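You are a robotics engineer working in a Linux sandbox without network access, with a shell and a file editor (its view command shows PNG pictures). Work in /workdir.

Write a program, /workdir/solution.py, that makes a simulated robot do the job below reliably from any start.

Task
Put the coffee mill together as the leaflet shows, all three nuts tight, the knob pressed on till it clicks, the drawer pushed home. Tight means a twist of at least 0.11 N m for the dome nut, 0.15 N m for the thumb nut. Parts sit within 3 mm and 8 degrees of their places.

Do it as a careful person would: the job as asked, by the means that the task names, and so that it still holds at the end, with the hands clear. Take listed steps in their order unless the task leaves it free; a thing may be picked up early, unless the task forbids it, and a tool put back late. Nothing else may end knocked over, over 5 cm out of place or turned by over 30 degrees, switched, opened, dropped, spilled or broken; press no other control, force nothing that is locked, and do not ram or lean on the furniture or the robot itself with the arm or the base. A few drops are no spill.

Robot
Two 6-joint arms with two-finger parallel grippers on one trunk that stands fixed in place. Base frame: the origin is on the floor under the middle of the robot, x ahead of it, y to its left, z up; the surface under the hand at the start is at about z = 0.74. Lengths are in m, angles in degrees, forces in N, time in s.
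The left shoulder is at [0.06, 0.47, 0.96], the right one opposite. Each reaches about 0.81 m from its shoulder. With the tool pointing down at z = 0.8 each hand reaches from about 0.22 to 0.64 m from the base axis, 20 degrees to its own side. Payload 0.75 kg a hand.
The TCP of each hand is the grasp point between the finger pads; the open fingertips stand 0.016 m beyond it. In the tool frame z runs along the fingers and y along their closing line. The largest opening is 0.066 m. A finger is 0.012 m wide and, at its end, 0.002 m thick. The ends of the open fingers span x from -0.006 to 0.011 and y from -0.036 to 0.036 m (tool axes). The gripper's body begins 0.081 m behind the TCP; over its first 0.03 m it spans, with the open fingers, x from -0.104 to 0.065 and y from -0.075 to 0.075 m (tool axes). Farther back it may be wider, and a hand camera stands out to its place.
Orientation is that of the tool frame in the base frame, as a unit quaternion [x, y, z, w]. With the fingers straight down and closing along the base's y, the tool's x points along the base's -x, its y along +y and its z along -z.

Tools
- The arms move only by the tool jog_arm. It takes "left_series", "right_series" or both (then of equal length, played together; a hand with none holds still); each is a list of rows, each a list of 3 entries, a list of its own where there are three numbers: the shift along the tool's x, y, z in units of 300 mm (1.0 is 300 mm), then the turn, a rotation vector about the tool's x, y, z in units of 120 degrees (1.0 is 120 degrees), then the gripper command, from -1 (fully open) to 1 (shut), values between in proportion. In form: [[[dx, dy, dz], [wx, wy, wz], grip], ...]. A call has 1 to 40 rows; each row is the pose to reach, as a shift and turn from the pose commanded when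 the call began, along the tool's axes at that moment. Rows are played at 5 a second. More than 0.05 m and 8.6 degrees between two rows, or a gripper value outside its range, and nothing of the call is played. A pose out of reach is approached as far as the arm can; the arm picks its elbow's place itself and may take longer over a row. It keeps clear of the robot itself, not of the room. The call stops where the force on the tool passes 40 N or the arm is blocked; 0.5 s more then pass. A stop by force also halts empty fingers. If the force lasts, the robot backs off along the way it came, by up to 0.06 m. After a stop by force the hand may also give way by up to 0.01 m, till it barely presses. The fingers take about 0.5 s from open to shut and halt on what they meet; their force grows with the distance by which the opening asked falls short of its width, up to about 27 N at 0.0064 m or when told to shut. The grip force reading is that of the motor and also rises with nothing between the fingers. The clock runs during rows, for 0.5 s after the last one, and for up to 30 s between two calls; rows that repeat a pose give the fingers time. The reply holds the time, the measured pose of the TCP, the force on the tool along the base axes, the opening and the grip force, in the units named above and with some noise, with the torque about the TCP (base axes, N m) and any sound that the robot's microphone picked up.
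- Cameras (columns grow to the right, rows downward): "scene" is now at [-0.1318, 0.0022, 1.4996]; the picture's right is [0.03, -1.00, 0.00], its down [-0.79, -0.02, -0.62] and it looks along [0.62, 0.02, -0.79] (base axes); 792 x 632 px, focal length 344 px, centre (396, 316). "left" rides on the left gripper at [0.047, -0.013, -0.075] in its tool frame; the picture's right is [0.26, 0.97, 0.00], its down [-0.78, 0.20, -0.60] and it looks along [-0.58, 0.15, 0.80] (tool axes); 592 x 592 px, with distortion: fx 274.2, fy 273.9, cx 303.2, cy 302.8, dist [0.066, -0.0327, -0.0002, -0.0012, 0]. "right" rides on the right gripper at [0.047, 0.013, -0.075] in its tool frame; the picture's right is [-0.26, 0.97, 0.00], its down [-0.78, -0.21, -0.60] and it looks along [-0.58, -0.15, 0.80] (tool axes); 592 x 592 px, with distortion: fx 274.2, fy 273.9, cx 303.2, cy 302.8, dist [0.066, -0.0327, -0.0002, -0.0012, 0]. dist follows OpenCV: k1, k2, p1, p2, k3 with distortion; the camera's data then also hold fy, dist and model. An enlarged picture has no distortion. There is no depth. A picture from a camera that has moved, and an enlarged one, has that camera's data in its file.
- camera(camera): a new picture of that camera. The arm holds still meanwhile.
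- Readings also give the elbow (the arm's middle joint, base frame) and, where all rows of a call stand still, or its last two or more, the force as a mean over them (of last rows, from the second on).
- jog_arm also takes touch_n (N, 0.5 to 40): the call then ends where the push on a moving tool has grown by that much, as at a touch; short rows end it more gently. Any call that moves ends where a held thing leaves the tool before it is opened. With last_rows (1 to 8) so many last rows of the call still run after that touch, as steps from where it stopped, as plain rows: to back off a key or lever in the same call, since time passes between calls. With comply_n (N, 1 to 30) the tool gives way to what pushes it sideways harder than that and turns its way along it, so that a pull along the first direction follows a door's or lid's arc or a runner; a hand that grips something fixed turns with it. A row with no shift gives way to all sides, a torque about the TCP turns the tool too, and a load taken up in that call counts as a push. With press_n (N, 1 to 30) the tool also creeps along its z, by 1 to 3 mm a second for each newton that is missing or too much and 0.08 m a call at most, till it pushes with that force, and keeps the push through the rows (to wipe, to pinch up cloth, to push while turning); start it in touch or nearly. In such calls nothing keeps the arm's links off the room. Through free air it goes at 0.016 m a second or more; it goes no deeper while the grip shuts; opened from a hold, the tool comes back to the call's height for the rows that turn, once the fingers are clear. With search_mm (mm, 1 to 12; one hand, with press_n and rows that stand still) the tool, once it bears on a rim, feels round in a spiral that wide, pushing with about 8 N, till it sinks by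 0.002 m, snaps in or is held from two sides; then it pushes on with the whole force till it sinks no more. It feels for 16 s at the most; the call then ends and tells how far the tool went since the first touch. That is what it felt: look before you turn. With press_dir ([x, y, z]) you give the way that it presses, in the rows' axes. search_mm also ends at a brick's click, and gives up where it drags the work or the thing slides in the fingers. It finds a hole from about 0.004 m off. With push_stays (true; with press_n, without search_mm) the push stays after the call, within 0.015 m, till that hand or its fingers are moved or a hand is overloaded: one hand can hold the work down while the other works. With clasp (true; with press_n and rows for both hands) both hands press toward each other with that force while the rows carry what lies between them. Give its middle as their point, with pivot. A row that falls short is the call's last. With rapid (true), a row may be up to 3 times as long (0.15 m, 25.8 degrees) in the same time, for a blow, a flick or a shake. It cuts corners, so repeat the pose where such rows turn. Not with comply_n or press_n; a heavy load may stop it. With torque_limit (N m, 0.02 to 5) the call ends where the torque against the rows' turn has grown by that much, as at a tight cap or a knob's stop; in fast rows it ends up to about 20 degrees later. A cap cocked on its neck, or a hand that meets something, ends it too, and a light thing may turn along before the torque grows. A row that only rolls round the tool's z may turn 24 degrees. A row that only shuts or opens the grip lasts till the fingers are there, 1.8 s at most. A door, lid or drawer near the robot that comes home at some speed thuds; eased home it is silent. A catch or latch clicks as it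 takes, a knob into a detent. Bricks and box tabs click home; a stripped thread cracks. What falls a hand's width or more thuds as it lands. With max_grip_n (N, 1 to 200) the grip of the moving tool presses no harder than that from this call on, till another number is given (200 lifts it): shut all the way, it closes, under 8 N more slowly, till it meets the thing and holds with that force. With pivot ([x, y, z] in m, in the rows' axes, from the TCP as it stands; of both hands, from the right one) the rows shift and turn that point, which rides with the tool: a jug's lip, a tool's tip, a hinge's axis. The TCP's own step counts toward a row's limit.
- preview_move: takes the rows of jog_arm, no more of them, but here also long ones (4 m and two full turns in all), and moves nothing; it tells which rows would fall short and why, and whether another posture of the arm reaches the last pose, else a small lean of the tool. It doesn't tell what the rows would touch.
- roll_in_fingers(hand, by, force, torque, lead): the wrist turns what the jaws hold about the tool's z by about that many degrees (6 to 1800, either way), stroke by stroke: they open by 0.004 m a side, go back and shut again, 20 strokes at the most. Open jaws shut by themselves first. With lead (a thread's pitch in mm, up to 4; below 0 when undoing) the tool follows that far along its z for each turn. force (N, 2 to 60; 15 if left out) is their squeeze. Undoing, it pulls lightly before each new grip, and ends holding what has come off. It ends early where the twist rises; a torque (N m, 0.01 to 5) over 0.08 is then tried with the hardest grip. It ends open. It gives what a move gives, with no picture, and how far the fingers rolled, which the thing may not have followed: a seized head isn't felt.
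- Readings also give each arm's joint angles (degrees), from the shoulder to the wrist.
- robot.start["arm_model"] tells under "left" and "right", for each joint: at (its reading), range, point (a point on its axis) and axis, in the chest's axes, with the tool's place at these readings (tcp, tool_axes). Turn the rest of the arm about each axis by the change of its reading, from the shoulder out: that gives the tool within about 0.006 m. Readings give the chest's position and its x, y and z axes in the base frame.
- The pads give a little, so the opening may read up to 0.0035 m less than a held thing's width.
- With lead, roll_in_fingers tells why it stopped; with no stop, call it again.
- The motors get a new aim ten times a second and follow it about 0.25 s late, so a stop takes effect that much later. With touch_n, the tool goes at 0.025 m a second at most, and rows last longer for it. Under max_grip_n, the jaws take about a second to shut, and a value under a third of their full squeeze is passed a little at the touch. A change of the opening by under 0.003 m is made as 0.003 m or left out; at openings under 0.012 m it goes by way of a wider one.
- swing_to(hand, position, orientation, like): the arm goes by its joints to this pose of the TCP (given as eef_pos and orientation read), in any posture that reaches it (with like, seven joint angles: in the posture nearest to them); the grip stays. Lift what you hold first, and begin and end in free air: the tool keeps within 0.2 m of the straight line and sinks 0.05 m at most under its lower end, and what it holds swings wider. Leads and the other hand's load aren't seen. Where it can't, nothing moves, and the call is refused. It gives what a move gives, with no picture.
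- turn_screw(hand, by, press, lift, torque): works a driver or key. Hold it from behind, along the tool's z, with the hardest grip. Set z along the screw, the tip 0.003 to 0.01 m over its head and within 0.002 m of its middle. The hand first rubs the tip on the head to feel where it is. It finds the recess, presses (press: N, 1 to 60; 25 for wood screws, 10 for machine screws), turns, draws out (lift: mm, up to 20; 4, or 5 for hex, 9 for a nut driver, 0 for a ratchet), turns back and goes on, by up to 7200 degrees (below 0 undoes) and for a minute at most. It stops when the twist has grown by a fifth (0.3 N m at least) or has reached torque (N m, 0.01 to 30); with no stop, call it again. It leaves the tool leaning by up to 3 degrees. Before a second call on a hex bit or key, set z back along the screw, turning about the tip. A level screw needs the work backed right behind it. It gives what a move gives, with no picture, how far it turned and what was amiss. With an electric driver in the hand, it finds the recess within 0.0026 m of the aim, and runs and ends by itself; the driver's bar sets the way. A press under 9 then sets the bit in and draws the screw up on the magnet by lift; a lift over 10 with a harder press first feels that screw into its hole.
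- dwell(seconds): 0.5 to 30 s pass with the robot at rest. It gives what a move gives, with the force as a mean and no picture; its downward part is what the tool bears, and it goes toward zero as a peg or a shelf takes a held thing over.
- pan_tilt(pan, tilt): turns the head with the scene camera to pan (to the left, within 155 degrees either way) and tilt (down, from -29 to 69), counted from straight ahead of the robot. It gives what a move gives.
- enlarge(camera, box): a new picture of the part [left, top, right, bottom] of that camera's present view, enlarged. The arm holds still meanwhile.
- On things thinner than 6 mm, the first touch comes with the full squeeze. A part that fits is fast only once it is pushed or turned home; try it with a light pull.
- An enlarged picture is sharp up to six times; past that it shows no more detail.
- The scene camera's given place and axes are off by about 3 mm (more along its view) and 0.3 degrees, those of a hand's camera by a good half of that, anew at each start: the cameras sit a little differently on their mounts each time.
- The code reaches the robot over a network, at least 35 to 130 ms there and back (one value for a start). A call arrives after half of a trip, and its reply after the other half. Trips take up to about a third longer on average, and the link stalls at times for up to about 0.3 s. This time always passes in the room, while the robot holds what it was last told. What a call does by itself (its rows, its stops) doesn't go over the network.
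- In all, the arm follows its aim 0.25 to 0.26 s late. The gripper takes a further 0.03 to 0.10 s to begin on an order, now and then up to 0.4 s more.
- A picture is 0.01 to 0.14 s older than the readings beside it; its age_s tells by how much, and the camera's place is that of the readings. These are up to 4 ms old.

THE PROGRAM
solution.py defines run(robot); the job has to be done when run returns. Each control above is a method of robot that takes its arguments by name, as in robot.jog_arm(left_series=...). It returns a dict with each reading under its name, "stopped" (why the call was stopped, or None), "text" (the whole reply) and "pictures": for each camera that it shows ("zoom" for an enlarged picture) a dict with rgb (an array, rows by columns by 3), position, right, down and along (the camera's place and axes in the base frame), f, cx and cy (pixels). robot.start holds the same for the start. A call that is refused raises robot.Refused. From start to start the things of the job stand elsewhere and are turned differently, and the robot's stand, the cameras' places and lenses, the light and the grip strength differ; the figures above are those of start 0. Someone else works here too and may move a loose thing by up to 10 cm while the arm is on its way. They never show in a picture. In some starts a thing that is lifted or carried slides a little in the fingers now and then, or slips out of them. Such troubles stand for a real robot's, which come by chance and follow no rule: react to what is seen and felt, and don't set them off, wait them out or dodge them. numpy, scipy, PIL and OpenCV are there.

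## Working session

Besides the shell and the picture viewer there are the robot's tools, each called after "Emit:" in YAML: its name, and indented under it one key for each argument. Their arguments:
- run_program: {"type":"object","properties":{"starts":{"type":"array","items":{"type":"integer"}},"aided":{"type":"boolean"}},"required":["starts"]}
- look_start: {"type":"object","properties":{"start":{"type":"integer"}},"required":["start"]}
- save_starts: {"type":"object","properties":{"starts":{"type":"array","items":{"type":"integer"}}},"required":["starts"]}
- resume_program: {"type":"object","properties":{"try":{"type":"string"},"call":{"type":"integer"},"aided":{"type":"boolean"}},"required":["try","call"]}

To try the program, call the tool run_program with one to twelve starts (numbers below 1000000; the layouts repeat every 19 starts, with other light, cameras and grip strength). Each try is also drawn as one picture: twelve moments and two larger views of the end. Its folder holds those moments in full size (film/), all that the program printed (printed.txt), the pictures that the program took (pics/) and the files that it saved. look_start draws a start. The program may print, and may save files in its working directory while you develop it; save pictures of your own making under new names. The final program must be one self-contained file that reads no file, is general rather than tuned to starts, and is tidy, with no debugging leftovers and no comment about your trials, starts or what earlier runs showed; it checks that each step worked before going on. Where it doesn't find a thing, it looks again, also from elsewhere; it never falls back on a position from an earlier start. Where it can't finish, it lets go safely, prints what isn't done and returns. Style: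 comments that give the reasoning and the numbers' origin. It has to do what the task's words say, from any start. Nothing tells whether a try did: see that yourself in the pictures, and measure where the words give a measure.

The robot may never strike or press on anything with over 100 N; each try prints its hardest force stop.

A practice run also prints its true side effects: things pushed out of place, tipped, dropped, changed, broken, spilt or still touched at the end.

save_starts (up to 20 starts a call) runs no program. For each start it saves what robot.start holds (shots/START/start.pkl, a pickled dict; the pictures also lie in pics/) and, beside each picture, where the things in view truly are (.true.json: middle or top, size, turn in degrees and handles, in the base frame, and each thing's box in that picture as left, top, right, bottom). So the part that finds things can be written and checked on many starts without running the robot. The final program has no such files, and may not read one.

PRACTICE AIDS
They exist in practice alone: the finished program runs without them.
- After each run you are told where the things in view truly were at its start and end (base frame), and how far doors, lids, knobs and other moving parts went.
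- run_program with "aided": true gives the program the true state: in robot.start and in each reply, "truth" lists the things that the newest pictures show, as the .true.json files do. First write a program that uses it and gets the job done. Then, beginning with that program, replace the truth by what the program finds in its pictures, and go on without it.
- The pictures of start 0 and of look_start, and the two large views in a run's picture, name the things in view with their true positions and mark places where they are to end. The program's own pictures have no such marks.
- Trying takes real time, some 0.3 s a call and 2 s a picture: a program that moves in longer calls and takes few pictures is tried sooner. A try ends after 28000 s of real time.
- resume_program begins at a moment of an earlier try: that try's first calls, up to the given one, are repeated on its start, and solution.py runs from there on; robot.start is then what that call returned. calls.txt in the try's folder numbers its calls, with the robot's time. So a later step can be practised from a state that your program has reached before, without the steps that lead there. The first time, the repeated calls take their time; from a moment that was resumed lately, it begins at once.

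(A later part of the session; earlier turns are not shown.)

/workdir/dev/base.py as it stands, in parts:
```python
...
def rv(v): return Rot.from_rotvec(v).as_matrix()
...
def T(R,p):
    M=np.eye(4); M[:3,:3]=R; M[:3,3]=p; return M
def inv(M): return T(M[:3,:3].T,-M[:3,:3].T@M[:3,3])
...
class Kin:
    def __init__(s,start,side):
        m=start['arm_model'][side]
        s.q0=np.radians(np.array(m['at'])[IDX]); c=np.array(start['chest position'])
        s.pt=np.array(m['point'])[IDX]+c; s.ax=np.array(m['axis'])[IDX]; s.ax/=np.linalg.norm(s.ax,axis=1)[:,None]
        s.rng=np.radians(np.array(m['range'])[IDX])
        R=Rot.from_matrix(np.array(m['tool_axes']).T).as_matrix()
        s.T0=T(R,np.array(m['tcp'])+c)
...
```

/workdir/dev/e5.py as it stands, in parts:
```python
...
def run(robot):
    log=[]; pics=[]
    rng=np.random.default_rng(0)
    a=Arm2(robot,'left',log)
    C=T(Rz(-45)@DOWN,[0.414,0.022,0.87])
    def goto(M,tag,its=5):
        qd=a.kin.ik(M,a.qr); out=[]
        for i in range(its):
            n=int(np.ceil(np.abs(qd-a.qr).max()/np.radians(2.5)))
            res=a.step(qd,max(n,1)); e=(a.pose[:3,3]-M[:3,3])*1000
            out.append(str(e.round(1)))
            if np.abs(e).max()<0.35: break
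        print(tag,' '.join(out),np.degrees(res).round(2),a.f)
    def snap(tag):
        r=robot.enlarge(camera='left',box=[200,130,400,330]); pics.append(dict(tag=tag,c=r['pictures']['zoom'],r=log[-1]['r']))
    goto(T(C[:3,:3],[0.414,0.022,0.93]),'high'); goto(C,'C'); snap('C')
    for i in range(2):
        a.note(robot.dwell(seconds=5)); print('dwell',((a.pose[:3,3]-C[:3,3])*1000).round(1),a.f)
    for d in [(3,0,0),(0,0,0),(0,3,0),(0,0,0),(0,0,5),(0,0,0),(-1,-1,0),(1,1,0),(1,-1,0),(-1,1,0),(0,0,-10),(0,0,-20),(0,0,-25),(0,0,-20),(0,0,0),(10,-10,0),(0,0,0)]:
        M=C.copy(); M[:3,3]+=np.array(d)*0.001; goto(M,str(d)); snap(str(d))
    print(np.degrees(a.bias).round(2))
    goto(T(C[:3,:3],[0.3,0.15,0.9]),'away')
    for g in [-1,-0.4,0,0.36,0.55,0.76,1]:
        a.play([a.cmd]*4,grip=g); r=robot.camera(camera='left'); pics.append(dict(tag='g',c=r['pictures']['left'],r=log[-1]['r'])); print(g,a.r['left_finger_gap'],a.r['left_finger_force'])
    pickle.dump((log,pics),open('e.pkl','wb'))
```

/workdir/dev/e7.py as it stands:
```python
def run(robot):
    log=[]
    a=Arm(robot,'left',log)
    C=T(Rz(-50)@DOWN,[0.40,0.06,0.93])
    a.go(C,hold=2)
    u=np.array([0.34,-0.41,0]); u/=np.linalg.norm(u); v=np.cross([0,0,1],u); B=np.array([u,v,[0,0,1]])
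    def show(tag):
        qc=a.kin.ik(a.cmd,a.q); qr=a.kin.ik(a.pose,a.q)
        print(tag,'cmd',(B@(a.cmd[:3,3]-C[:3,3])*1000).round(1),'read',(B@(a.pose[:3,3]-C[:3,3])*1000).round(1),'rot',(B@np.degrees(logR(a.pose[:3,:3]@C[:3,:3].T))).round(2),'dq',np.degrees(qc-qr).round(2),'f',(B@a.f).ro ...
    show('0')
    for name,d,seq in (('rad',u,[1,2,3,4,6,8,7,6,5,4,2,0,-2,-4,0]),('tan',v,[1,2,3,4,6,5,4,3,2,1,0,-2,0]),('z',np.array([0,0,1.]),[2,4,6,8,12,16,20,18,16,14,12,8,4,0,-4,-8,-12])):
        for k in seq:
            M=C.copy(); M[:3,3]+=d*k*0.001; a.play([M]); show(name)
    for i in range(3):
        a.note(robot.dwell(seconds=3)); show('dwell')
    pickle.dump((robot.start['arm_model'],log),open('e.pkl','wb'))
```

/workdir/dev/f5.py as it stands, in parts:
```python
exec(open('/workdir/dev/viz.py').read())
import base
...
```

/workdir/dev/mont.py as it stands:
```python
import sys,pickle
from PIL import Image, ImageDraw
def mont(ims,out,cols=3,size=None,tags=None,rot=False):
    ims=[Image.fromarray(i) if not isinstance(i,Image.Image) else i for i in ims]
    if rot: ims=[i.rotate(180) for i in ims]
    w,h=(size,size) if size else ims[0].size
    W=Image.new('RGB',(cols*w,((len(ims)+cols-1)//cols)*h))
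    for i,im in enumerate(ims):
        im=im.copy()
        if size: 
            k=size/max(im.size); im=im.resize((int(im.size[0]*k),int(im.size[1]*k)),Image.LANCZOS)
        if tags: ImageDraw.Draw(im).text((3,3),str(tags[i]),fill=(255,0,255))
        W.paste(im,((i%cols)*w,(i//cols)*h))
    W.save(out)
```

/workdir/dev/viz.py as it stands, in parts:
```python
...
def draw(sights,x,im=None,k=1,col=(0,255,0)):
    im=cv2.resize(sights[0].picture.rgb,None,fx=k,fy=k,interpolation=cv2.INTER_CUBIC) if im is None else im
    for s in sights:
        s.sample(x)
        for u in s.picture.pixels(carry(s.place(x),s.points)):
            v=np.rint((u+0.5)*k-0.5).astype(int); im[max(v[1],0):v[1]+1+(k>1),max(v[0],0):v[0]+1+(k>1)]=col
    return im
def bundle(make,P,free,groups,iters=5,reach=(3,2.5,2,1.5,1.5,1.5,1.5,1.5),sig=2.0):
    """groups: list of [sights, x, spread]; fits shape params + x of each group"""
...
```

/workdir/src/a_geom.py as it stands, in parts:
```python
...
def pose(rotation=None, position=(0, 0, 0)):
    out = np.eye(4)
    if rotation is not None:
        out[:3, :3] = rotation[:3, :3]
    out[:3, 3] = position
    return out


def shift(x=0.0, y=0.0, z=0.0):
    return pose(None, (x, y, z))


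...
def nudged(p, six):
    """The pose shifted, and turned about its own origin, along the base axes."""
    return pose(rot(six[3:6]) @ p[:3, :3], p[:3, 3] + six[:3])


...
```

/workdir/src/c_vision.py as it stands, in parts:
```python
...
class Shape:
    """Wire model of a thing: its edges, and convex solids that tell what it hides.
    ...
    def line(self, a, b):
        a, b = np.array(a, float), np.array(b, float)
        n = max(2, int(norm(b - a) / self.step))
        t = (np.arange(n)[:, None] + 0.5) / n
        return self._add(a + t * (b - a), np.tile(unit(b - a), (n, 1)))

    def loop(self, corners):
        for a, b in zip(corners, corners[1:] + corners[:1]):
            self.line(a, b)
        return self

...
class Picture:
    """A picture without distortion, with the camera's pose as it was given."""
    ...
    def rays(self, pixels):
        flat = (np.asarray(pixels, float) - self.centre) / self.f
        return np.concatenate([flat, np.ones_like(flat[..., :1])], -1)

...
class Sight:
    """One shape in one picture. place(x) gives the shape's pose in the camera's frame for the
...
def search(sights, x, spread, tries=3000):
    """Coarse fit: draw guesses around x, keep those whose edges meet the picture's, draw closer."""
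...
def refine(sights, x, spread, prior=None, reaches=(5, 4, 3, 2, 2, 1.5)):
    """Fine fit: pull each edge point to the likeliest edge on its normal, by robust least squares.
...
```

View /workdir/dev/m0.png

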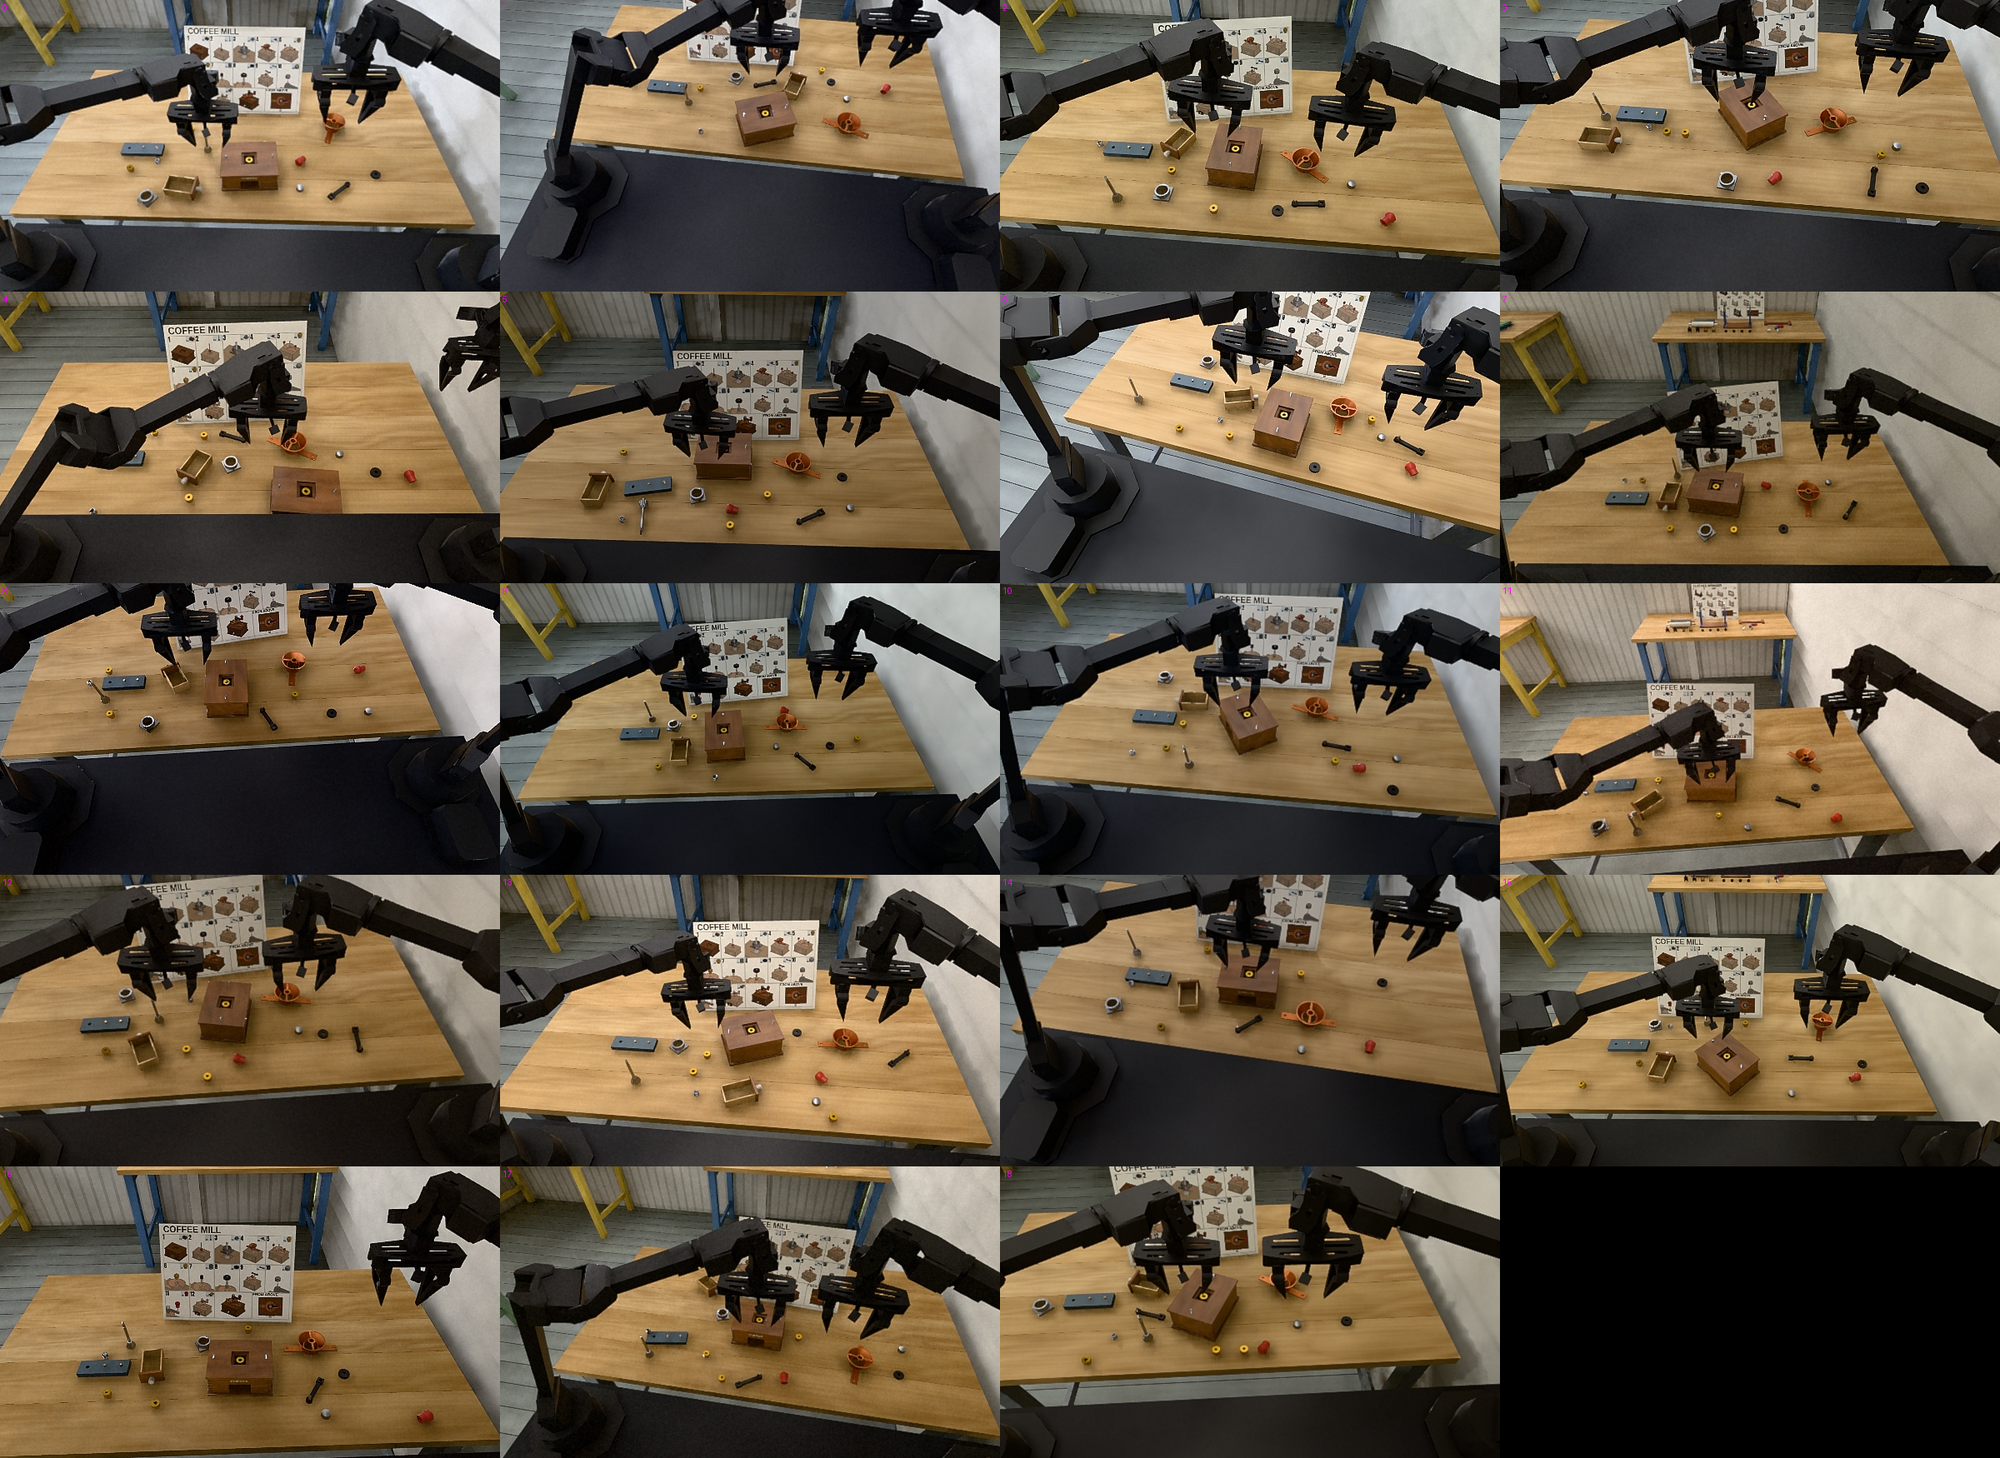

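```bash
cd /workdir
cat > dev/t.py <<'E'
exec(open('/workdir/dev/viz.py').read())
log,p5=pickle.load(open('dev/e5.pkl','rb'))
ims=[]
for i in (-7,-5,-3,-2):
    im=Picture(p5[i]['c']).rgb
    im=(255*(im/255.)**0.5).astype(np.uint8)
    im=cv2.resize(im[192:592],None,fx=1.7,fy=1.7,interpolation=cv2.INTER_CUBIC)
    for u in range(0,592,50):
        cv2.line(im,(int(u*1.7),0),(int(u*1.7),8),(255,0,255)); cv2.putText(im,str(u),(int(u*1.7),20),0,0.4,(255,0,255))
    for v in range(200,592,50):
        cv2.line(im,(0,int((v-192)*1.7)),(8,int((v-192)*1.7)),(255,0,255)); cv2.putText(im,str(v),(10,int((v-192)*1.7)),0,0.4,(255,0,255))
    ims.append(im)
mont(ims,'dev/m0.png',2)
for s in range(19):
    st=pickle.load(open(f'shots/{s}/start.pkl','rb'))
    m=st['arm_model']; print(s,st['chest position'],m['left']['point'][1],m['right']['point'][1],st['left_finger_gap'],st['head pan, tilt'])
E
python dev/t.py
```

```text
0 [-0.0, -0.0, 0.9599] [0.06, 0.47, 0.0] [0.06, -0.47, 0.0] 0.0659 [1.7, 51.9]
1 [0.0001, 0.0, 0.96] [0.06, 0.47, 0.0] [0.06, -0.47, 0.0] 0.066 [6.5, 63.6]
2 [0.0, -0.0002, 0.9601] [0.06, 0.47, 0.0] [0.06, -0.47, 0.0] 0.066 [4.8, 50.7]
3 [-0.0, 0.0001, 0.9601] [0.06, 0.47, 0.0] [0.06, -0.47, 0.0] 0.0659 [5.4, 56.2]
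4 [0.0001, -0.0, 0.96] [0.06, 0.47, 0.0] [0.06, -0.47, 0.0] 0.066 [-0.1, 54.0]
5 [-0.0001, -0.0, 0.96] [0.06, 0.47, 0.0] [0.06, -0.47, 0.0] 0.066 [1.4, 49.1]
6 [0.0001, -0.0002, 0.96] [0.06, 0.47, 0.0] [0.06, -0.47, 0.0] 0.0659 [16.8, 57.0]
7 [-0.0, -0.0, 0.9598] [0.06, 0.47, 0.0] [0.06, -0.47, 0.0] 0.0659 [0.5, 43.7]
8 [-0.0001, -0.0, 0.9599] [0.06, 0.47, 0.0] [0.06, -0.47, 0.0] 0.066 [-3.5, 63.4]
9 [-0.0002, -0.0, 0.9603] [0.06, 0.47, 0.0] [0.06, -0.47, 0.0] 0.066 [-1.9, 52.8]
10 [-0.0, 0.0, 0.9601] [0.06, 0.47, 0.0] [0.06, -0.47, 0.0] 0.066 [5.4, 53.8]
11 [0.0001, -0.0001, 0.9602] [0.06, 0.47, 0.0] [0.06, -0.47, 0.0] 0.066 [-4.3, 41.7]
12 [0.0001, -0.0, 0.96] [0.06, 0.47, 0.0] [0.06, -0.47, 0.0] 0.066 [-4.3, 53.5]
13 [-0.0, 0.0002, 0.96] [0.06, 0.47, 0.0] [0.06, -0.47, 0.0] 0.0661 [4.5, 48.0]
14 [-0.0001, -0.0, 0.96] [0.06, 0.47, 0.0] [0.06, -0.47, 0.0] 0.0661 [9.4, 60.1]
15 [0.0, -0.0001, 0.9599] [0.06, 0.47, 0.0] [0.06, -0.47, 0.0] 0.0659 [0.0, 48.5]
16 [0.0001, -0.0, 0.96] [0.06, 0.47, 0.0] [0.06, -0.47, 0.0] 0.066 [-2.1, 44.8]
17 [0.0, 0.0001, 0.96] [0.06, 0.47, 0.0] [0.06, -0.47, 0.0] 0.0659 [9.2, 49.1]
18 [0.0001, -0.0, 0.96] [0.06, 0.47, 0.0] [0.06, -0.47, 0.0] 0.066 [-3.0, 53.4]
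```

View /workdir/dev/m0.png

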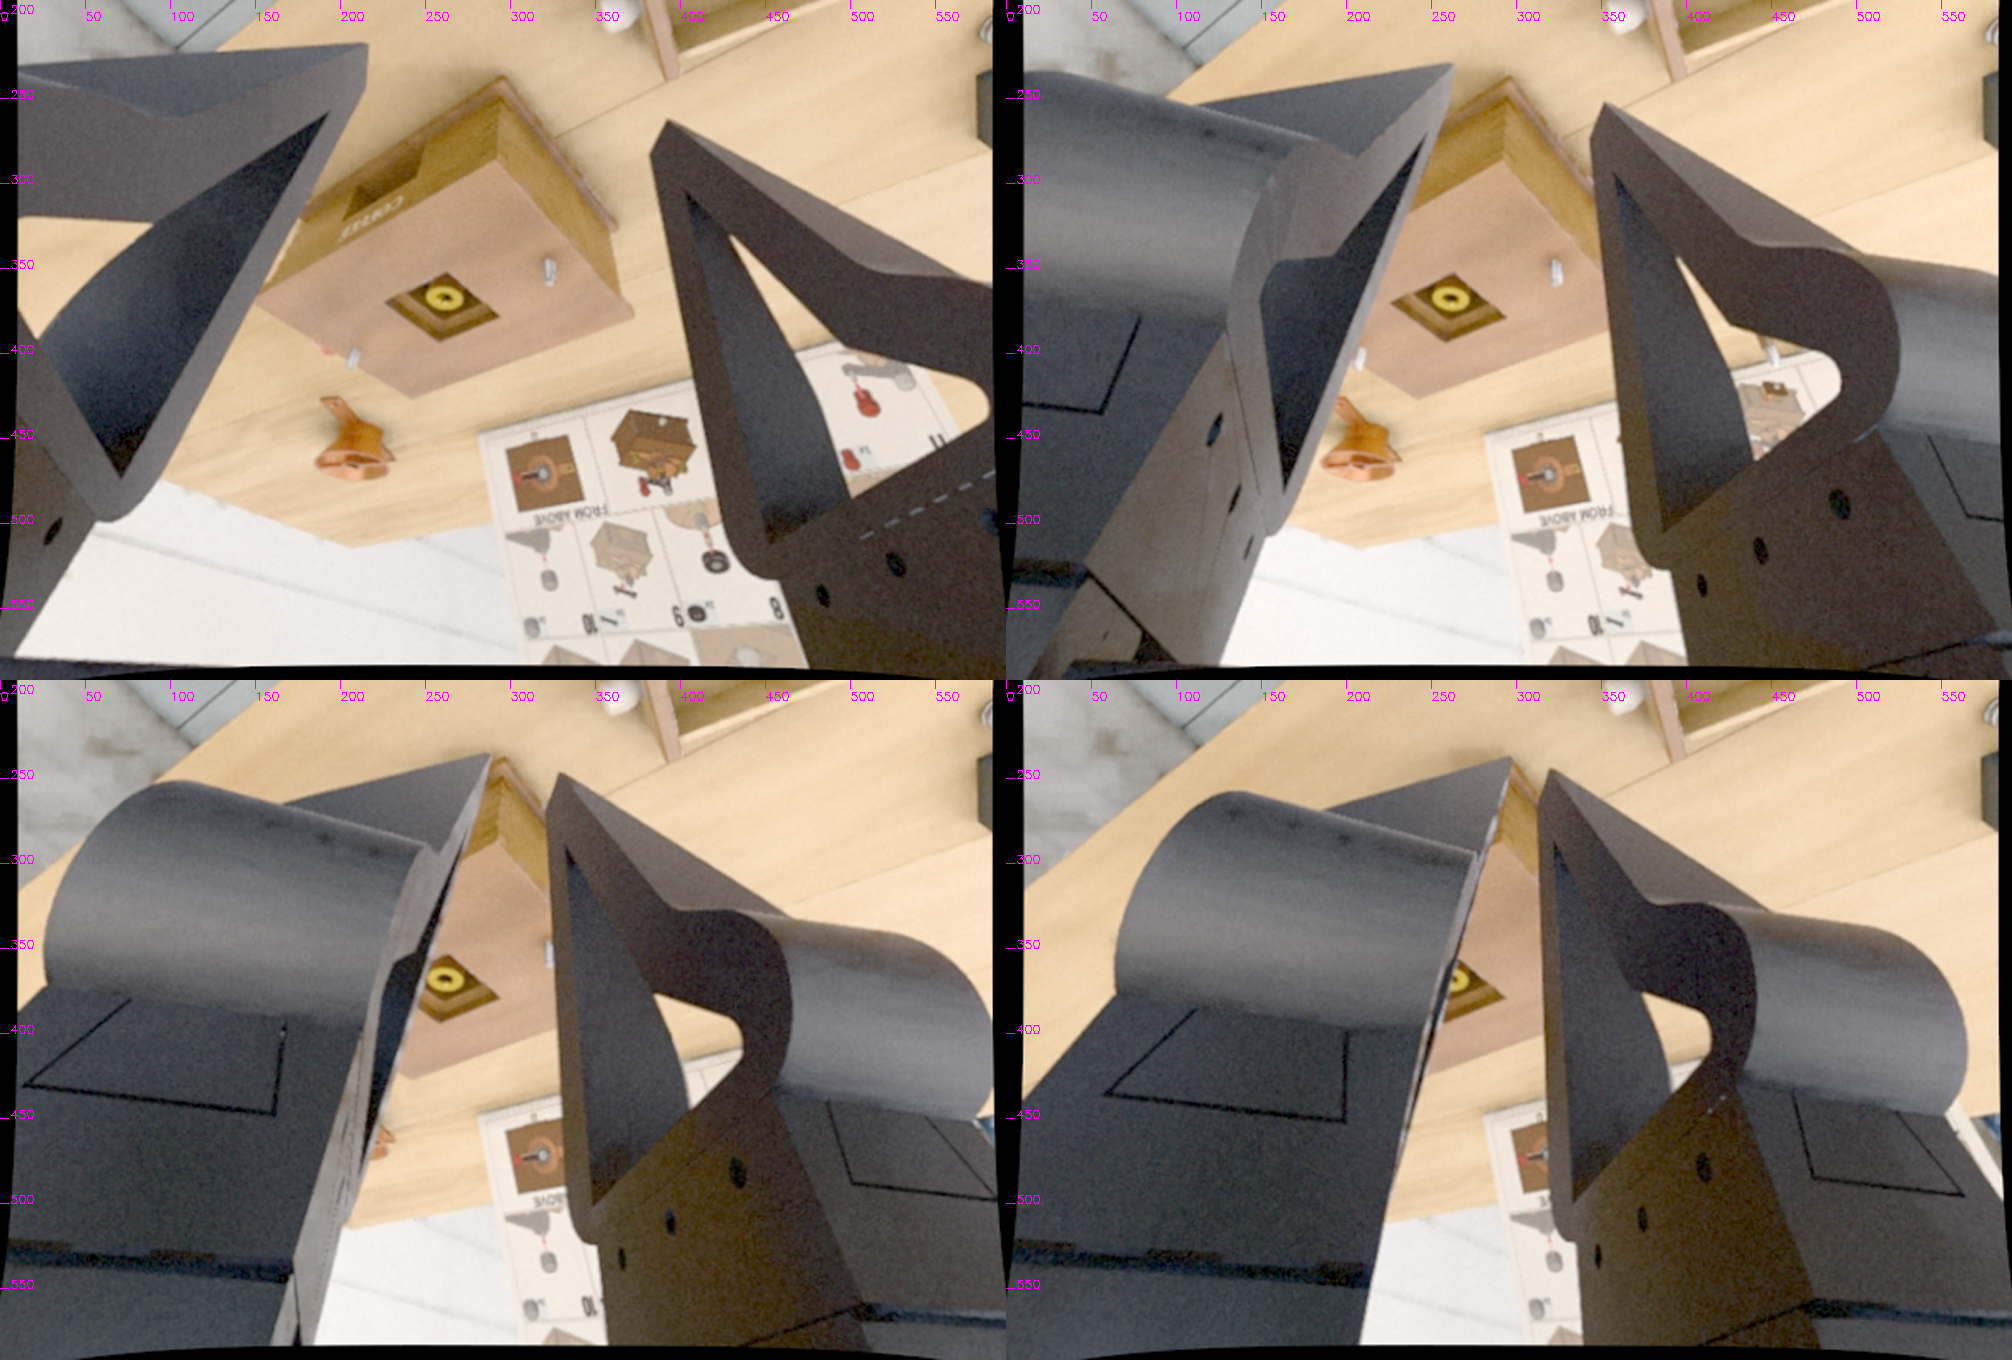

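```bash
cd /workdir; cat > dev/g1.py <<'E'
exec(open('/workdir/dev/viz.py').read())
def tool_of(r,side): return pose(Rotation.from_quat(r[side+'_orientation']).as_matrix(),r[side+'_eef_pos'])
log,p5=pickle.load(open('dev/e5.pkl','rb'))
G=p5[-7:]
pic=Picture(G[0]['c']); mount=inv(tool_of(G[0]['r'],'left'))@pic.given
def ray(u,v): return mount[:3,:3]@pic.rays([u,v])
def onplane(u,v,y):
    d=ray(u,v); return ((mount[:3,3]+d*(y*MM-mount[1,3])/d[1])/MM).round(1)
for u,v,y in [(215,218,-33),(216,237,-33),(95,478,-33),(62,500,-33),(55,500,-33),(10,578,-33),(393,263,33),(382,283,33),(428,510,33),(458,535,33),(475,585,33),(510,350,33),(403,305,33),(452,512,33)]: print(u,v,onplane(u,v,y))
def tri(a,ga,b,gb,sg):
    da,db=ray(*a),ray(*b); oa=mount[:3,3]-[0,sg*ga/2*MM,0]; ob=mount[:3,3]-[0,sg*gb/2*MM,0]
    t=np.linalg.lstsq(np.c_[da,-db],ob-oa,rcond=None)[0]; return ((oa+t[0]*da)/MM).round(1)
f=lambda X,Y,col,row:((X-col*1006)/1.7,(Y-row*680)/1.7+192)
print('window tip',tri(f(730,234,0,0),65.9,f(1675,255,1,0),32.9,1))
print('window knee',tri(f(845,347,0,0),65.9,f(1642,990,1,1),8.1,1))
print('bulge top inner',tri(f(1760,245,1,0),32.9,f(1650,903,1,1),8.1,1))
print('bulge base inner',tri(f(1880,428,1,0),32.9,f(1742,1078,1,1),8.1,1))
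print('bulge outer',tri(f(180,782,0,1),15.1,f(1235,792,1,1),8.1,-1),tri(f(47,985,0,1),15.1,f(1118,995,1,1),8.1,-1))
print('hole',tri(f(823,597,0,0),65.9,f(1598,1256,1,1),8.1,1))
for uv in [f(1118,995,1,1),f(1235,792,1,1),f(1965,1050,1,1)]:
    print(uv,onplane(*uv,-30),onplane(*uv,30))
E
python dev/g1.py
```

```text
215 218 [  6.7 -33.   17.1]
216 237 [ -2.3 -33.   21.2]
95 478 [-12.5 -33.  -56.5]
62 500 [ -5.3 -33.  -61.9]
55 500 [ -3.3 -33.  -62.5]
10 578 [ -4.  -33.  -69.8]
393 263 [ 7.5 33.  14.9]
382 283 [-2.  33.  15.3]
428 510 [-16.4  33.  -55. ]
458 535 [ -9.6  33.  -60.8]
475 585 [ -9.8  33.  -67.4]
510 350 [ 21.1  33.  -41.6]
403 305 [ 2.9 33.  -5.2]
452 512 [ -9.   33.  -57.4]
window tip [-3.  12.2 -7.3]
window knee [  7.2   9.1 -40.3]
bulge top inner [ 20.3   4.1 -40.6]
bulge base inner [ 17.5   8.8 -57.6]
bulge outer [ 24.6 -25.2 -43.8] [ 18.1 -25.7 -58.1]
hole [-13.1   8.3 -60.8]
(65.88235294117648, 377.29411764705884) [ 17.8 -30.  -57.9] [ 115.2   30.  -119.2]
(134.7058823529412, 257.88235294117646) [ 23.6 -30.  -42.3] [ 101.2   30.  -156.4]
(564.1176470588235, 409.6470588235294) [ 56.3 -30.  -84.7] [ 23.4  30.  -55.2]
```

```bash
cd /workdir; cat > dev/g2.py <<'E'
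exec(open('/workdir/dev/viz.py').read())
def tool_of(r,side): return pose(Rotation.from_quat(r[side+'_orientation']).as_matrix(),r[side+'_eef_pos'])
P=dict(ax=7,bx=-2,az=16,bz=16,ay=0,by=0,fx=-14,fy=0,rx0=7,ry0=1.5,rx1=17,ry1=17,wx0=-3,wy0=12.2,wx1=7.2,wy1=9.1,ux=24,uz=-43)
def make(p):
    s=Shape(1.0); g=lambda *k:[p[i] if isinstance(i,str) else i for i in k]
    s.line(g('ax','ay','az'),g('bx','by','bz'))
    s.line(g('bx','by','bz'),g('fx','fy',-50.5))
    s.line(g('rx0','ry0',15.5),g('rx1','ry1',-24))
    return s
log,p5=pickle.load(open('dev/e5.pkl','rb'))
def sights(c,r,side):
    pic=Picture(c); mount=inv(tool_of(r,side))@pic.given; gap=r[side+'_finger_gap']
    return [Sight(pic,make(P),lambda x,sg=sg:inv(nudged(mount,x))@np.diag([1,sg,1,1.])@shift(y=gap/2)) for sg in (-1,1)]
sp=np.array([.002]*3+[.003]*3)
groups=[[sum([sights(p['c'],p['r'],'left') for p in p5[-7:-2]],[]),np.zeros(6),sp]]
for s in range(19):
    st=pickle.load(open(f'shots/{s}/start.pkl','rb'))
    for side in ('left','right'): groups.append([sights(st['pictures'][side],st,side),np.zeros(6),sp])
free=['ax','bx','az','bz','by','fx','fy','rx0','ry0','rx1','ry1']
for g in groups: g[1]=search(g[0],g[1],sp)
P=bundle(make,P,free,groups,iters=8,reach=[8,8,6,6,5,4,4,3],sig=5)
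for g in groups:
    for s in g[0]: s.shape=make(P)
    g[1]=search(g[0],g[1]*0,sp)
P=bundle(make,P,free,groups,iters=8,reach=[4,3,3,2,2,1.5,1.5,1.5],sig=5)
X=np.array([g[1] for g in groups]); print((X[:,:3]/MM).round(1).T,(X[:,3:]/DEG).round(2).T); print(X[1:].mean(0),X[1:].std(0)); print([round(s.support,2) for g in groups for s in g[0]])
x,cov=refine(groups[0][0],groups[0][1],sp); print(np.sqrt(np.diag(cov)))
x,cov=refine(groups[1][0],groups[1][1],sp); print(np.sqrt(np.diag(cov)))
ims=[draw(groups[0][0][i:i+2],groups[0][1],k=1) for i in (0,4,8)]+[draw(g[0],g[1]) for g in groups[2:7]]
mont([i[150:] for i in ims],'dev/m0.png',3)
E
python dev/g2.py
```

```text
ax=6.36(4.86) bx=-0.53(0.47) az=16.73(1.09) bz=15.95(0.88) by=-0.22(0.17) fx=-22.00(0.53) fy=6.65(0.21) rx0=8.17(0.41) ry0=3.52(0.86) rx1=16.47(0.38) ry1=19.59(0.69)
ax=6.49(4.91) bx=-0.87(0.40) az=15.65(0.53) bz=15.32(0.59) by=-0.10(0.14) fx=-24.78(0.45) fy=6.49(0.16) rx0=8.23(0.40) ry0=3.25(0.80) rx1=16.40(0.37) ry1=19.73(0.64)
[[ 1.5  1.7  3.5  1.9  3.5 -0.3 -1.2 -1.  -1.6 -0.9 -0.8  2.7  1.5 -2.   0.4 -0.8 -5.1  0.9 -1.7 -0.4 -1.6  0.6 -0.4  0.7 -0.6 -0.5 -0.7 -1.7  1.3  0.8  0.6  0.3  2.4  0.1 -0.3  0.4  0.2 -1.2 -1.7]
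 [-0.7 -0.2 -2.8  2.5  0.3 -0.7 -1.1 -0.2 -0.4  0.7 -1.3  1.3  0.8 -0.4 -0.6 -0.7 -0.3 -0.7 -2.5  1.8  0.8  0.2 -0.5 -0.4 -0.1  0.1 -1.2  1.7 -0.4  0.7 -1.4 -1.9  0.5 -1.2  0.3  0.6 -1.   1.8 -0.8]
 [-1.1 -1.5 -2.9  0.2 -1.8  1.7  0.8  0.6 -0.7 -1.8 -1.  -3.2 -1.4  3.1  0.2  0.2  2.6 -0.4  2.  -1.   3.1 -0.5  2.2  1.1 -0.   0.1  0.3  1.5  1.4 -1.3 -0.4 -0.1 -1.   1.8 -2.1 -2.4  0.5  0.8  0.2]] [[-0.05 -0.01  0.02 -0.02  0.06 -0.03 -0.02  0.02  0.07 -0.04  0.09  0.   -0.03  0.01 -0.01 -0.02  0.02  0.06 -0.   -0.03 -0.   -0.05 -0.04 -0.06  0.06 -0.05 -0.03  0.04 -0.02 -0.01 -0.01 -0.01
  -0.03  0.07  0.05  0.   -0.03  0.02  0.12]
 [ 0.07 -0.02 -0.01  0.03  0.03 -0.03  0.01  0.01  0.01 -0.04 -0.04 -0.01 -0.    0.    0.02 -0.04 -0.    0.01 -0.02 -0.04  0.01 -0.01  0.03  0.01 -0.   -0.01  0.01  0.    0.06 -0.03  0.   -0.04
  -0.02  0.05 -0.04 -0.01  0.03  0.02  0.01]
 [ 0.07  0.03  0.1  -0.07 -0.08  0.08  0.04  0.01 -0.01  0.04 -0.04 -0.08  0.02 -0.02  0.03  0.03 -0.04  0.    0.08 -0.   -0.01  0.09  0.1   0.1  -0.08  0.06  0.08 -0.05  0.01 -0.03  0.07  0.04
   0.07 -0.05 -0.08 -0.06  0.04 -0.08 -0.12]]
[-0.     -0.0002  0.      0.0001 -0.      0.0001] [0.0016 0.0011 0.0016 0.0007 0.0005 0.0011]
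[1.0, 1.0, 1.0, 1.0, 0.99, 1.0, 0.85, 1.0, 0.67, 1.0, 0.98, 0.98, 1.0, 1.0, 1.0, 0.99, 1.0, 1.0, 1.0, 0.97, 1.0, 1.0, 0.99, 1.0, 1.0, 1.0, 1.0, 1.0, 1.0, 1.0, 1.0, 1.0, 1.0, 1.0, 0.99, 1.0, 1.0, 1.0, 0.99, 1.0, 1.0, 1.0, 0.98, 0.98, 1.0, 1.0, 0.98, 0.98, 1.0, 1.0, 1.0, 1.0, 1.0, 0.99, 1.0, 0.98, 1.0, 1.0, 0.98, 0.98, 1.0, 1.0, 0.99, 1.0, 0.98, 1.0, 0.98, 1.0, 1.0, 0.97, 1.0, 0.95, 0.99, 1.0, 1.0, 1.0, 1.0, 0.98, 1.0, 1.0, 1.0, 1.0, 1.0, 1.0, 1.0, 1.0]
[0.0002 0.0002 0.0003 0.002  0.0023 0.0019]
[0.0002 0.0003 0.0005 0.0025 0.0027 0.0023]
```

View /workdir/dev/m0.png

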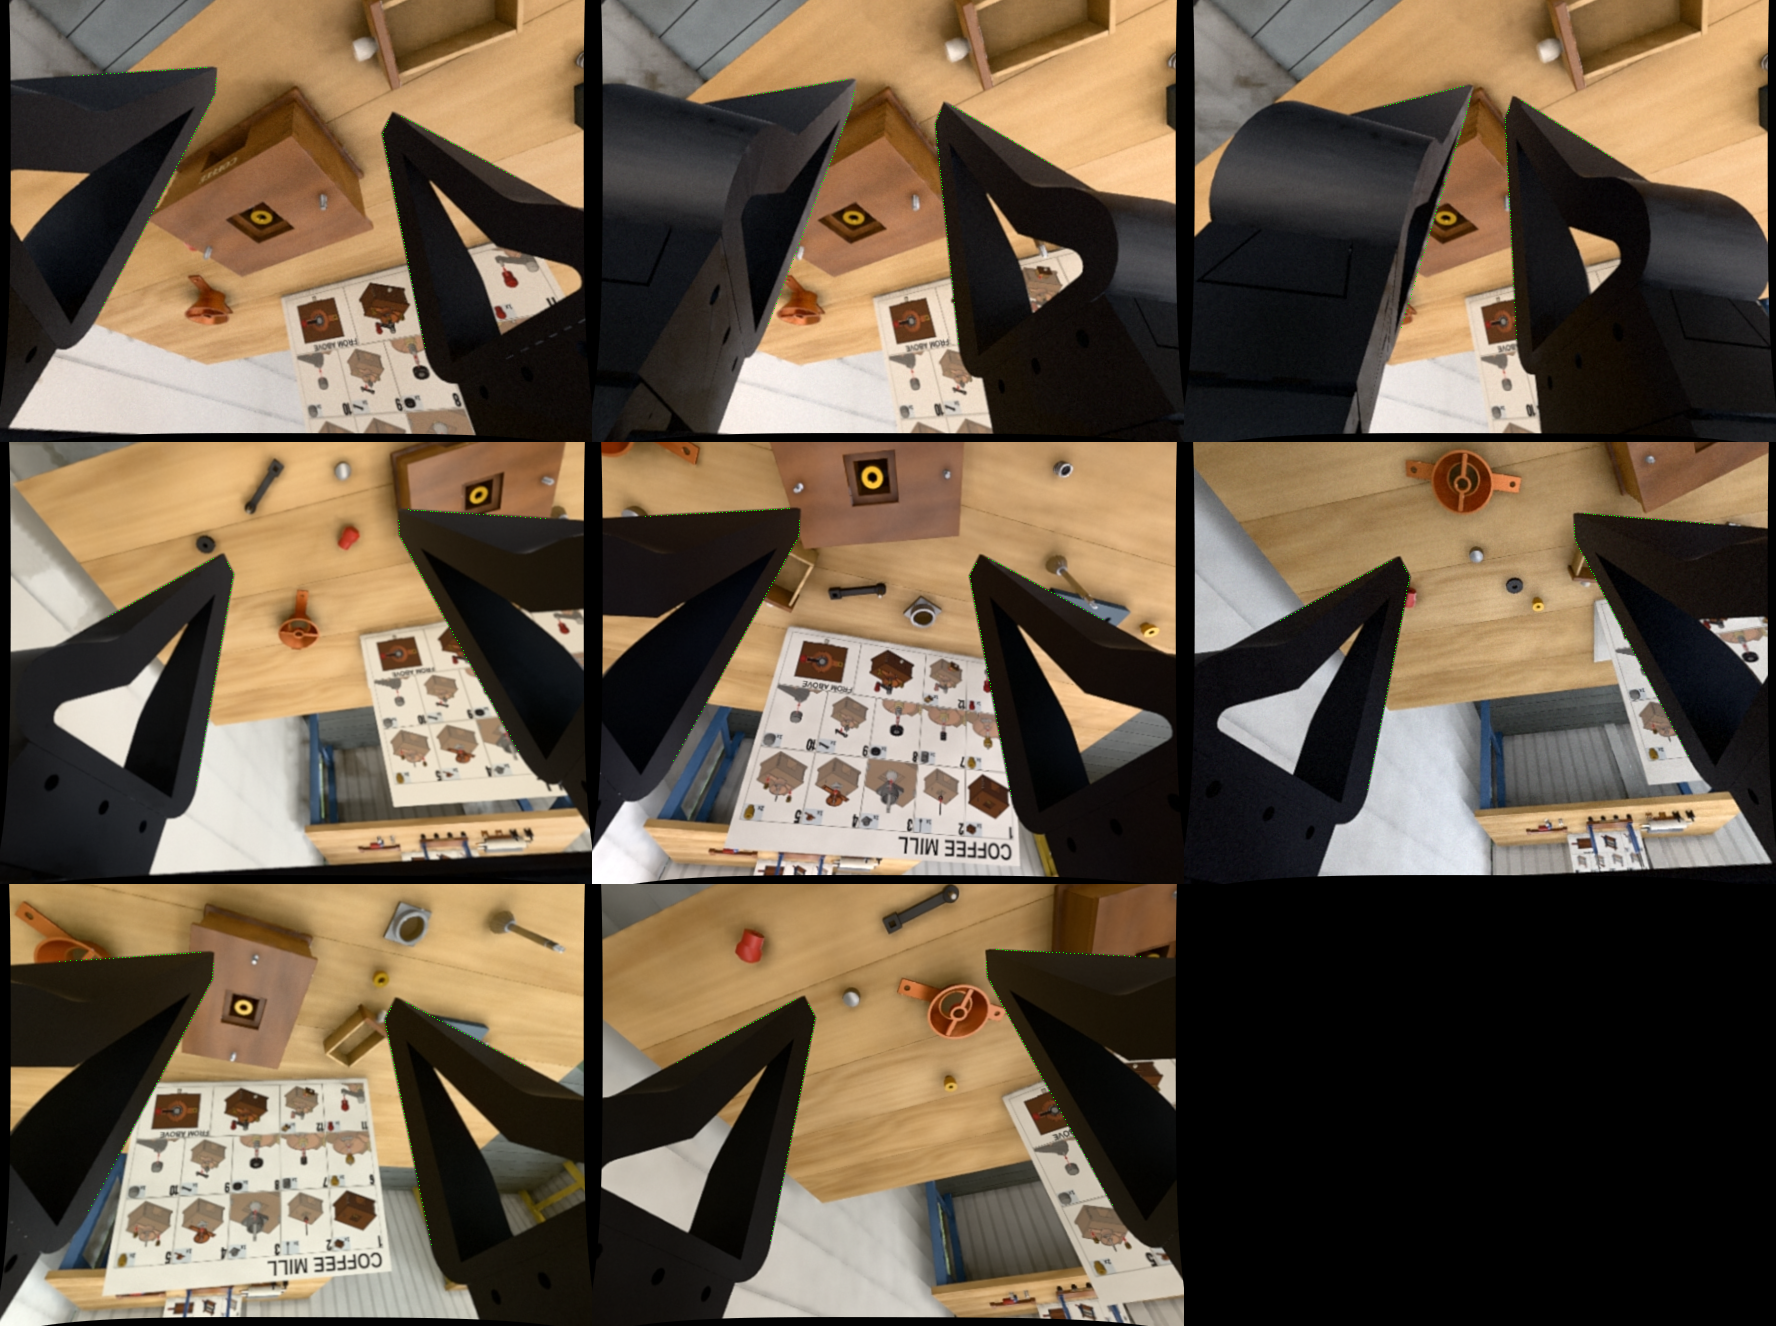

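```bash
cd /workdir; sed -i 's/^P=dict(ax=7.*/P=dict(ax=7,bx=-0.9,az=15.6,bz=15.4,ay=0,by=0,fx=-25,fy=6.5,rx0=8.2,ry0=3.2,rx1=16.4,ry1=19.7)/; s/\[8,8,6,6,5,4,4,3\]/[4,4,3,3,3,3,2,2]/' dev/g2.py; python dev/g2.py | head -5
cat > dev/t.py <<'E'
exec(open('/workdir/dev/base.py').read())
for s in (0,3):
  st=pickle.load(open(f'shots/{s}/start.pkl','rb'))
  print(st.keys())
  for side in ('left','right'):
    k=Kin(st,side); M=np.eye(4)
    if s==0: print(st['arm_model'][side])
    for i in range(6):
        print(i,(M[:3,:3]@k.ax[i]).round(3),(M[:3,:3]@k.pt[i]+M[:3,3]).round(4))
        R=rv(k.ax[i]*(-k.q0[i])); M=M@T(R,k.pt[i]-R@k.pt[i])
    print((M@k.T0).round(4)[:3])
E
python dev/t.py
```

```text
ax=7.22(4.86) bx=-0.86(0.39) az=15.64(0.48) bz=15.24(0.54) by=-0.12(0.13) fx=-24.80(0.44) fy=6.49(0.15) rx0=8.22(0.40) ry0=3.25(0.79) rx1=16.39(0.37) ry1=19.72(0.63)
ax=7.30(4.90) bx=-0.88(0.40) az=15.64(0.49) bz=15.29(0.56) by=-0.10(0.14) fx=-24.80(0.45) fy=6.49(0.15) rx0=8.22(0.40) ry0=3.24(0.80) rx1=16.39(0.37) ry1=19.73(0.64)
[[ 1.5  1.7  3.5  1.9  3.5 -0.3 -1.2 -1.  -1.6 -0.9 -0.9  2.7  1.5 -2.   0.4 -0.9 -5.1  0.9 -1.7 -0.4 -1.6  0.5 -0.4  0.7 -0.6 -0.5 -0.7 -1.7  1.3  0.8  0.6  0.3  2.4  0.1 -0.4  0.4  0.2 -1.2 -1.8]
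 [-0.7 -0.2 -2.8  2.5  0.3 -0.7 -1.1 -0.2 -0.4  0.7 -1.3  1.3  0.8 -0.4 -0.6 -0.7 -0.3 -0.7 -2.5  1.8  0.8  0.2 -0.5 -0.4 -0.1  0.1 -1.2  1.7 -0.4  0.7 -1.4 -1.9  0.5 -1.2  0.3  0.6 -1.   1.8 -0.8]
 [-1.1 -1.5 -2.9  0.2 -1.8  1.7  0.8  0.6 -0.7 -1.8 -1.  -3.2 -1.4  3.1  0.2  0.2  2.6 -0.4  2.  -1.   3.1 -0.5  2.2  1.1 -0.   0.1  0.3  1.5  1.4 -1.3 -0.4 -0.1 -1.   1.8 -2.1 -2.4  0.5  0.7  0.2]] [[-0.06 -0.01  0.02 -0.02  0.06 -0.03 -0.02  0.01  0.07 -0.04  0.09  0.   -0.03  0.01 -0.01 -0.02  0.02  0.06 -0.   -0.03 -0.   -0.05 -0.05 -0.06  0.06 -0.05 -0.03  0.04 -0.01 -0.01 -0.01 -0.01
dict_keys(['stopped', 'text', 't', 'left_eef_pos', 'left_orientation', 'left_wrist_force', 'left_torque', 'left_finger_gap', 'left_finger_force', 'left_joint angles', 'left_elbow', 'right_eef_pos', 'right_orientation', 'right_wrist_force', 'right_torque', 'right_finger_gap', 'right_finger_force', 'right_joint angles', 'right_elbow', 'chest position', 'chest axes', 'head pan, tilt', 'pictures', 'arm_model'])
{'at': [52.11, 17.97, 0.0, 79.94, -0.08, 82.82, 52.05], 'range': [[-175.0, 175.0], [-104.0, 70.0], [0.0, 0.0], [2.0, 178.0], [-175.0, 175.0], [-105.0, 126.0], [-175.0, 175.0]], 'point': [[0.06, 0.47, -0.048], [0.06, 0.47, 0.0], [0.06, 0.47, 0.0], [0.1516, 0.3522, 0.267], [0.2733, 0.1959, 0.2395], [0.3341, 0.1177, 0.2257], [0.3334, 0.1189, 0.121]], 'axis': [[0.0, 0.0, -1.0], [0.7892, 0.6142, 0.0], [0.0, 0.0, 0.0], [0.7892, 0.6142, 0.0], [-0.6083, 0.7817, 0.1376], [0.7893, 0.614, 0.0014], [0.0067, -0.0109, 0.9999]], 'slides': [False, False, False, False, False, False, False], 'tcp': [0.3329, 0.1199, 0.026], 'tool_axes': [[-1.0, 0.0004, 0.0059], [0.0005, 0.9999, 0.0109], [-0.0059, 0.0109, -0.9999]]}
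0 [ 0.  0. -1.] [0.06   0.47   0.9119]
1 [-0.  1.  0.] [0.06   0.47   0.9599]
2 [-0.  1. -0.] [0.1196 0.4699 1.2599]
3 [ 0.  0. -1.] [0.1195 0.47   1.4599]
4 [-0.  1.  0.] [0.1196 0.4699 1.5599]
5 [ 0.  0. -1.] [0.1196 0.47   1.6646]
[[ 1.      0.0007 -0.0008  0.1195]
 [-0.0007  1.     -0.      0.4699]
 [ 0.0008  0.      1.      1.7596]]
{'at': [49.96, 6.17, 0.0, 75.87, -0.01, 98.62, 49.85], 'range': [[-175.0, 175.0], [-104.0, 70.0], [0.0, 0.0], [2.0, 178.0], [-175.0, 175.0], [-105.0, 126.0], [-175.0, 175.0]], 'point': [[0.06, -0.47, -0.0481], [0.06, -0.47, 0.0], [0.06, -0.47, 0.0], [0.1188, -0.4, 0.2919], [0.2463, -0.2484, 0.3195], [0.31, -0.1725, 0.3334], [0.3092, -0.1735, 0.2287]], 'axis': [[0.0, 0.0, 1.0], [-0.7656, 0.6433, 0.0], [0.0, 0.0, 0.0], [-0.7656, 0.6433, 0.0], [0.6372, 0.7582, 0.1384], [-0.7656, 0.6434, -0.0002], [-0.0073, -0.009, -0.9999]], 'slides': [False, False, False, False, False, False, False], 'tcp': [0.3086, -0.1743, 0.1337], 'tool_axes': [[-1.0, -0.001, 0.0065], [-0.001, 1.0, -0.009], [-0.0065, -0.009, -0.9999]]}
0 [0. 0. 1.] [ 0.06   -0.47    0.9118]
1 [-0.  1.  0.] [ 0.06   -0.47    0.9599]
2 [-0.  1.  0.] [ 0.1195 -0.47    1.2599]
3 [ 0. -0.  1.] [ 0.1196 -0.4701  1.4599]
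4 [0. 1. 0.] [ 0.1196 -0.47    1.56  ]
5 [ 0. -0.  1.] [ 0.1196 -0.47    1.6647]
[[ 1.     -0.0009 -0.0007  0.1196]
 [ 0.0009  1.     -0.0001 -0.47  ]
 [ 0.0007  0.0001  1.      1.7597]]
dict_keys(['stopped', 'text', 't', 'left_eef_pos', 'left_orientation', 'left_wrist_force', 'left_torque', 'left_finger_gap', 'left_finger_force', 'left_joint angles', 'left_elbow', 'right_eef_pos', 'right_orientation', 'right_wrist_force', 'right_torque', 'right_finger_gap', 'right_finger_force', 'right_joint angles', 'right_elbow', 'chest position', 'chest axes', 'head pan, tilt', 'pictures', 'arm_model'])
0 [ 0.  0. -1.] [0.06   0.4701 0.9121]
1 [-0.  1.  0.] [0.06   0.4701 0.9601]
2 [-0.  1. -0.] [0.1196 0.4701 1.2601]
3 [ 0. -0. -1.] [0.1195 0.4701 1.46  ]
4 [-0.  1. -0.] [0.1195 0.4701 1.56  ]
5 [ 0.  0. -1.] [0.1195 0.4701 1.6647]
[[ 1.      0.0007 -0.001   0.1194]
 [-0.0007  1.     -0.      0.4701]
 [ 0.001   0.      1.      1.7597]]
0 [0. 0. 1.] [ 0.06   -0.4699  0.912 ]
1 [0. 1. 0.] [ 0.06   -0.4699  0.9601]
2 [0. 1. 0.] [ 0.1196 -0.4699  1.2601]
3 [-0.  0.  1.] [ 0.1196 -0.4699  1.4601]
4 [ 0.  1. -0.] [ 0.1196 -0.4699  1.5601]
5 [0. 0. 1.] [ 0.1196 -0.4699  1.6648]
[[ 1.     -0.0008 -0.0008  0.1196]
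 [ 0.0008  1.      0.0001 -0.4698]
 [ 0.0008 -0.0001  1.      1.7598]]
```

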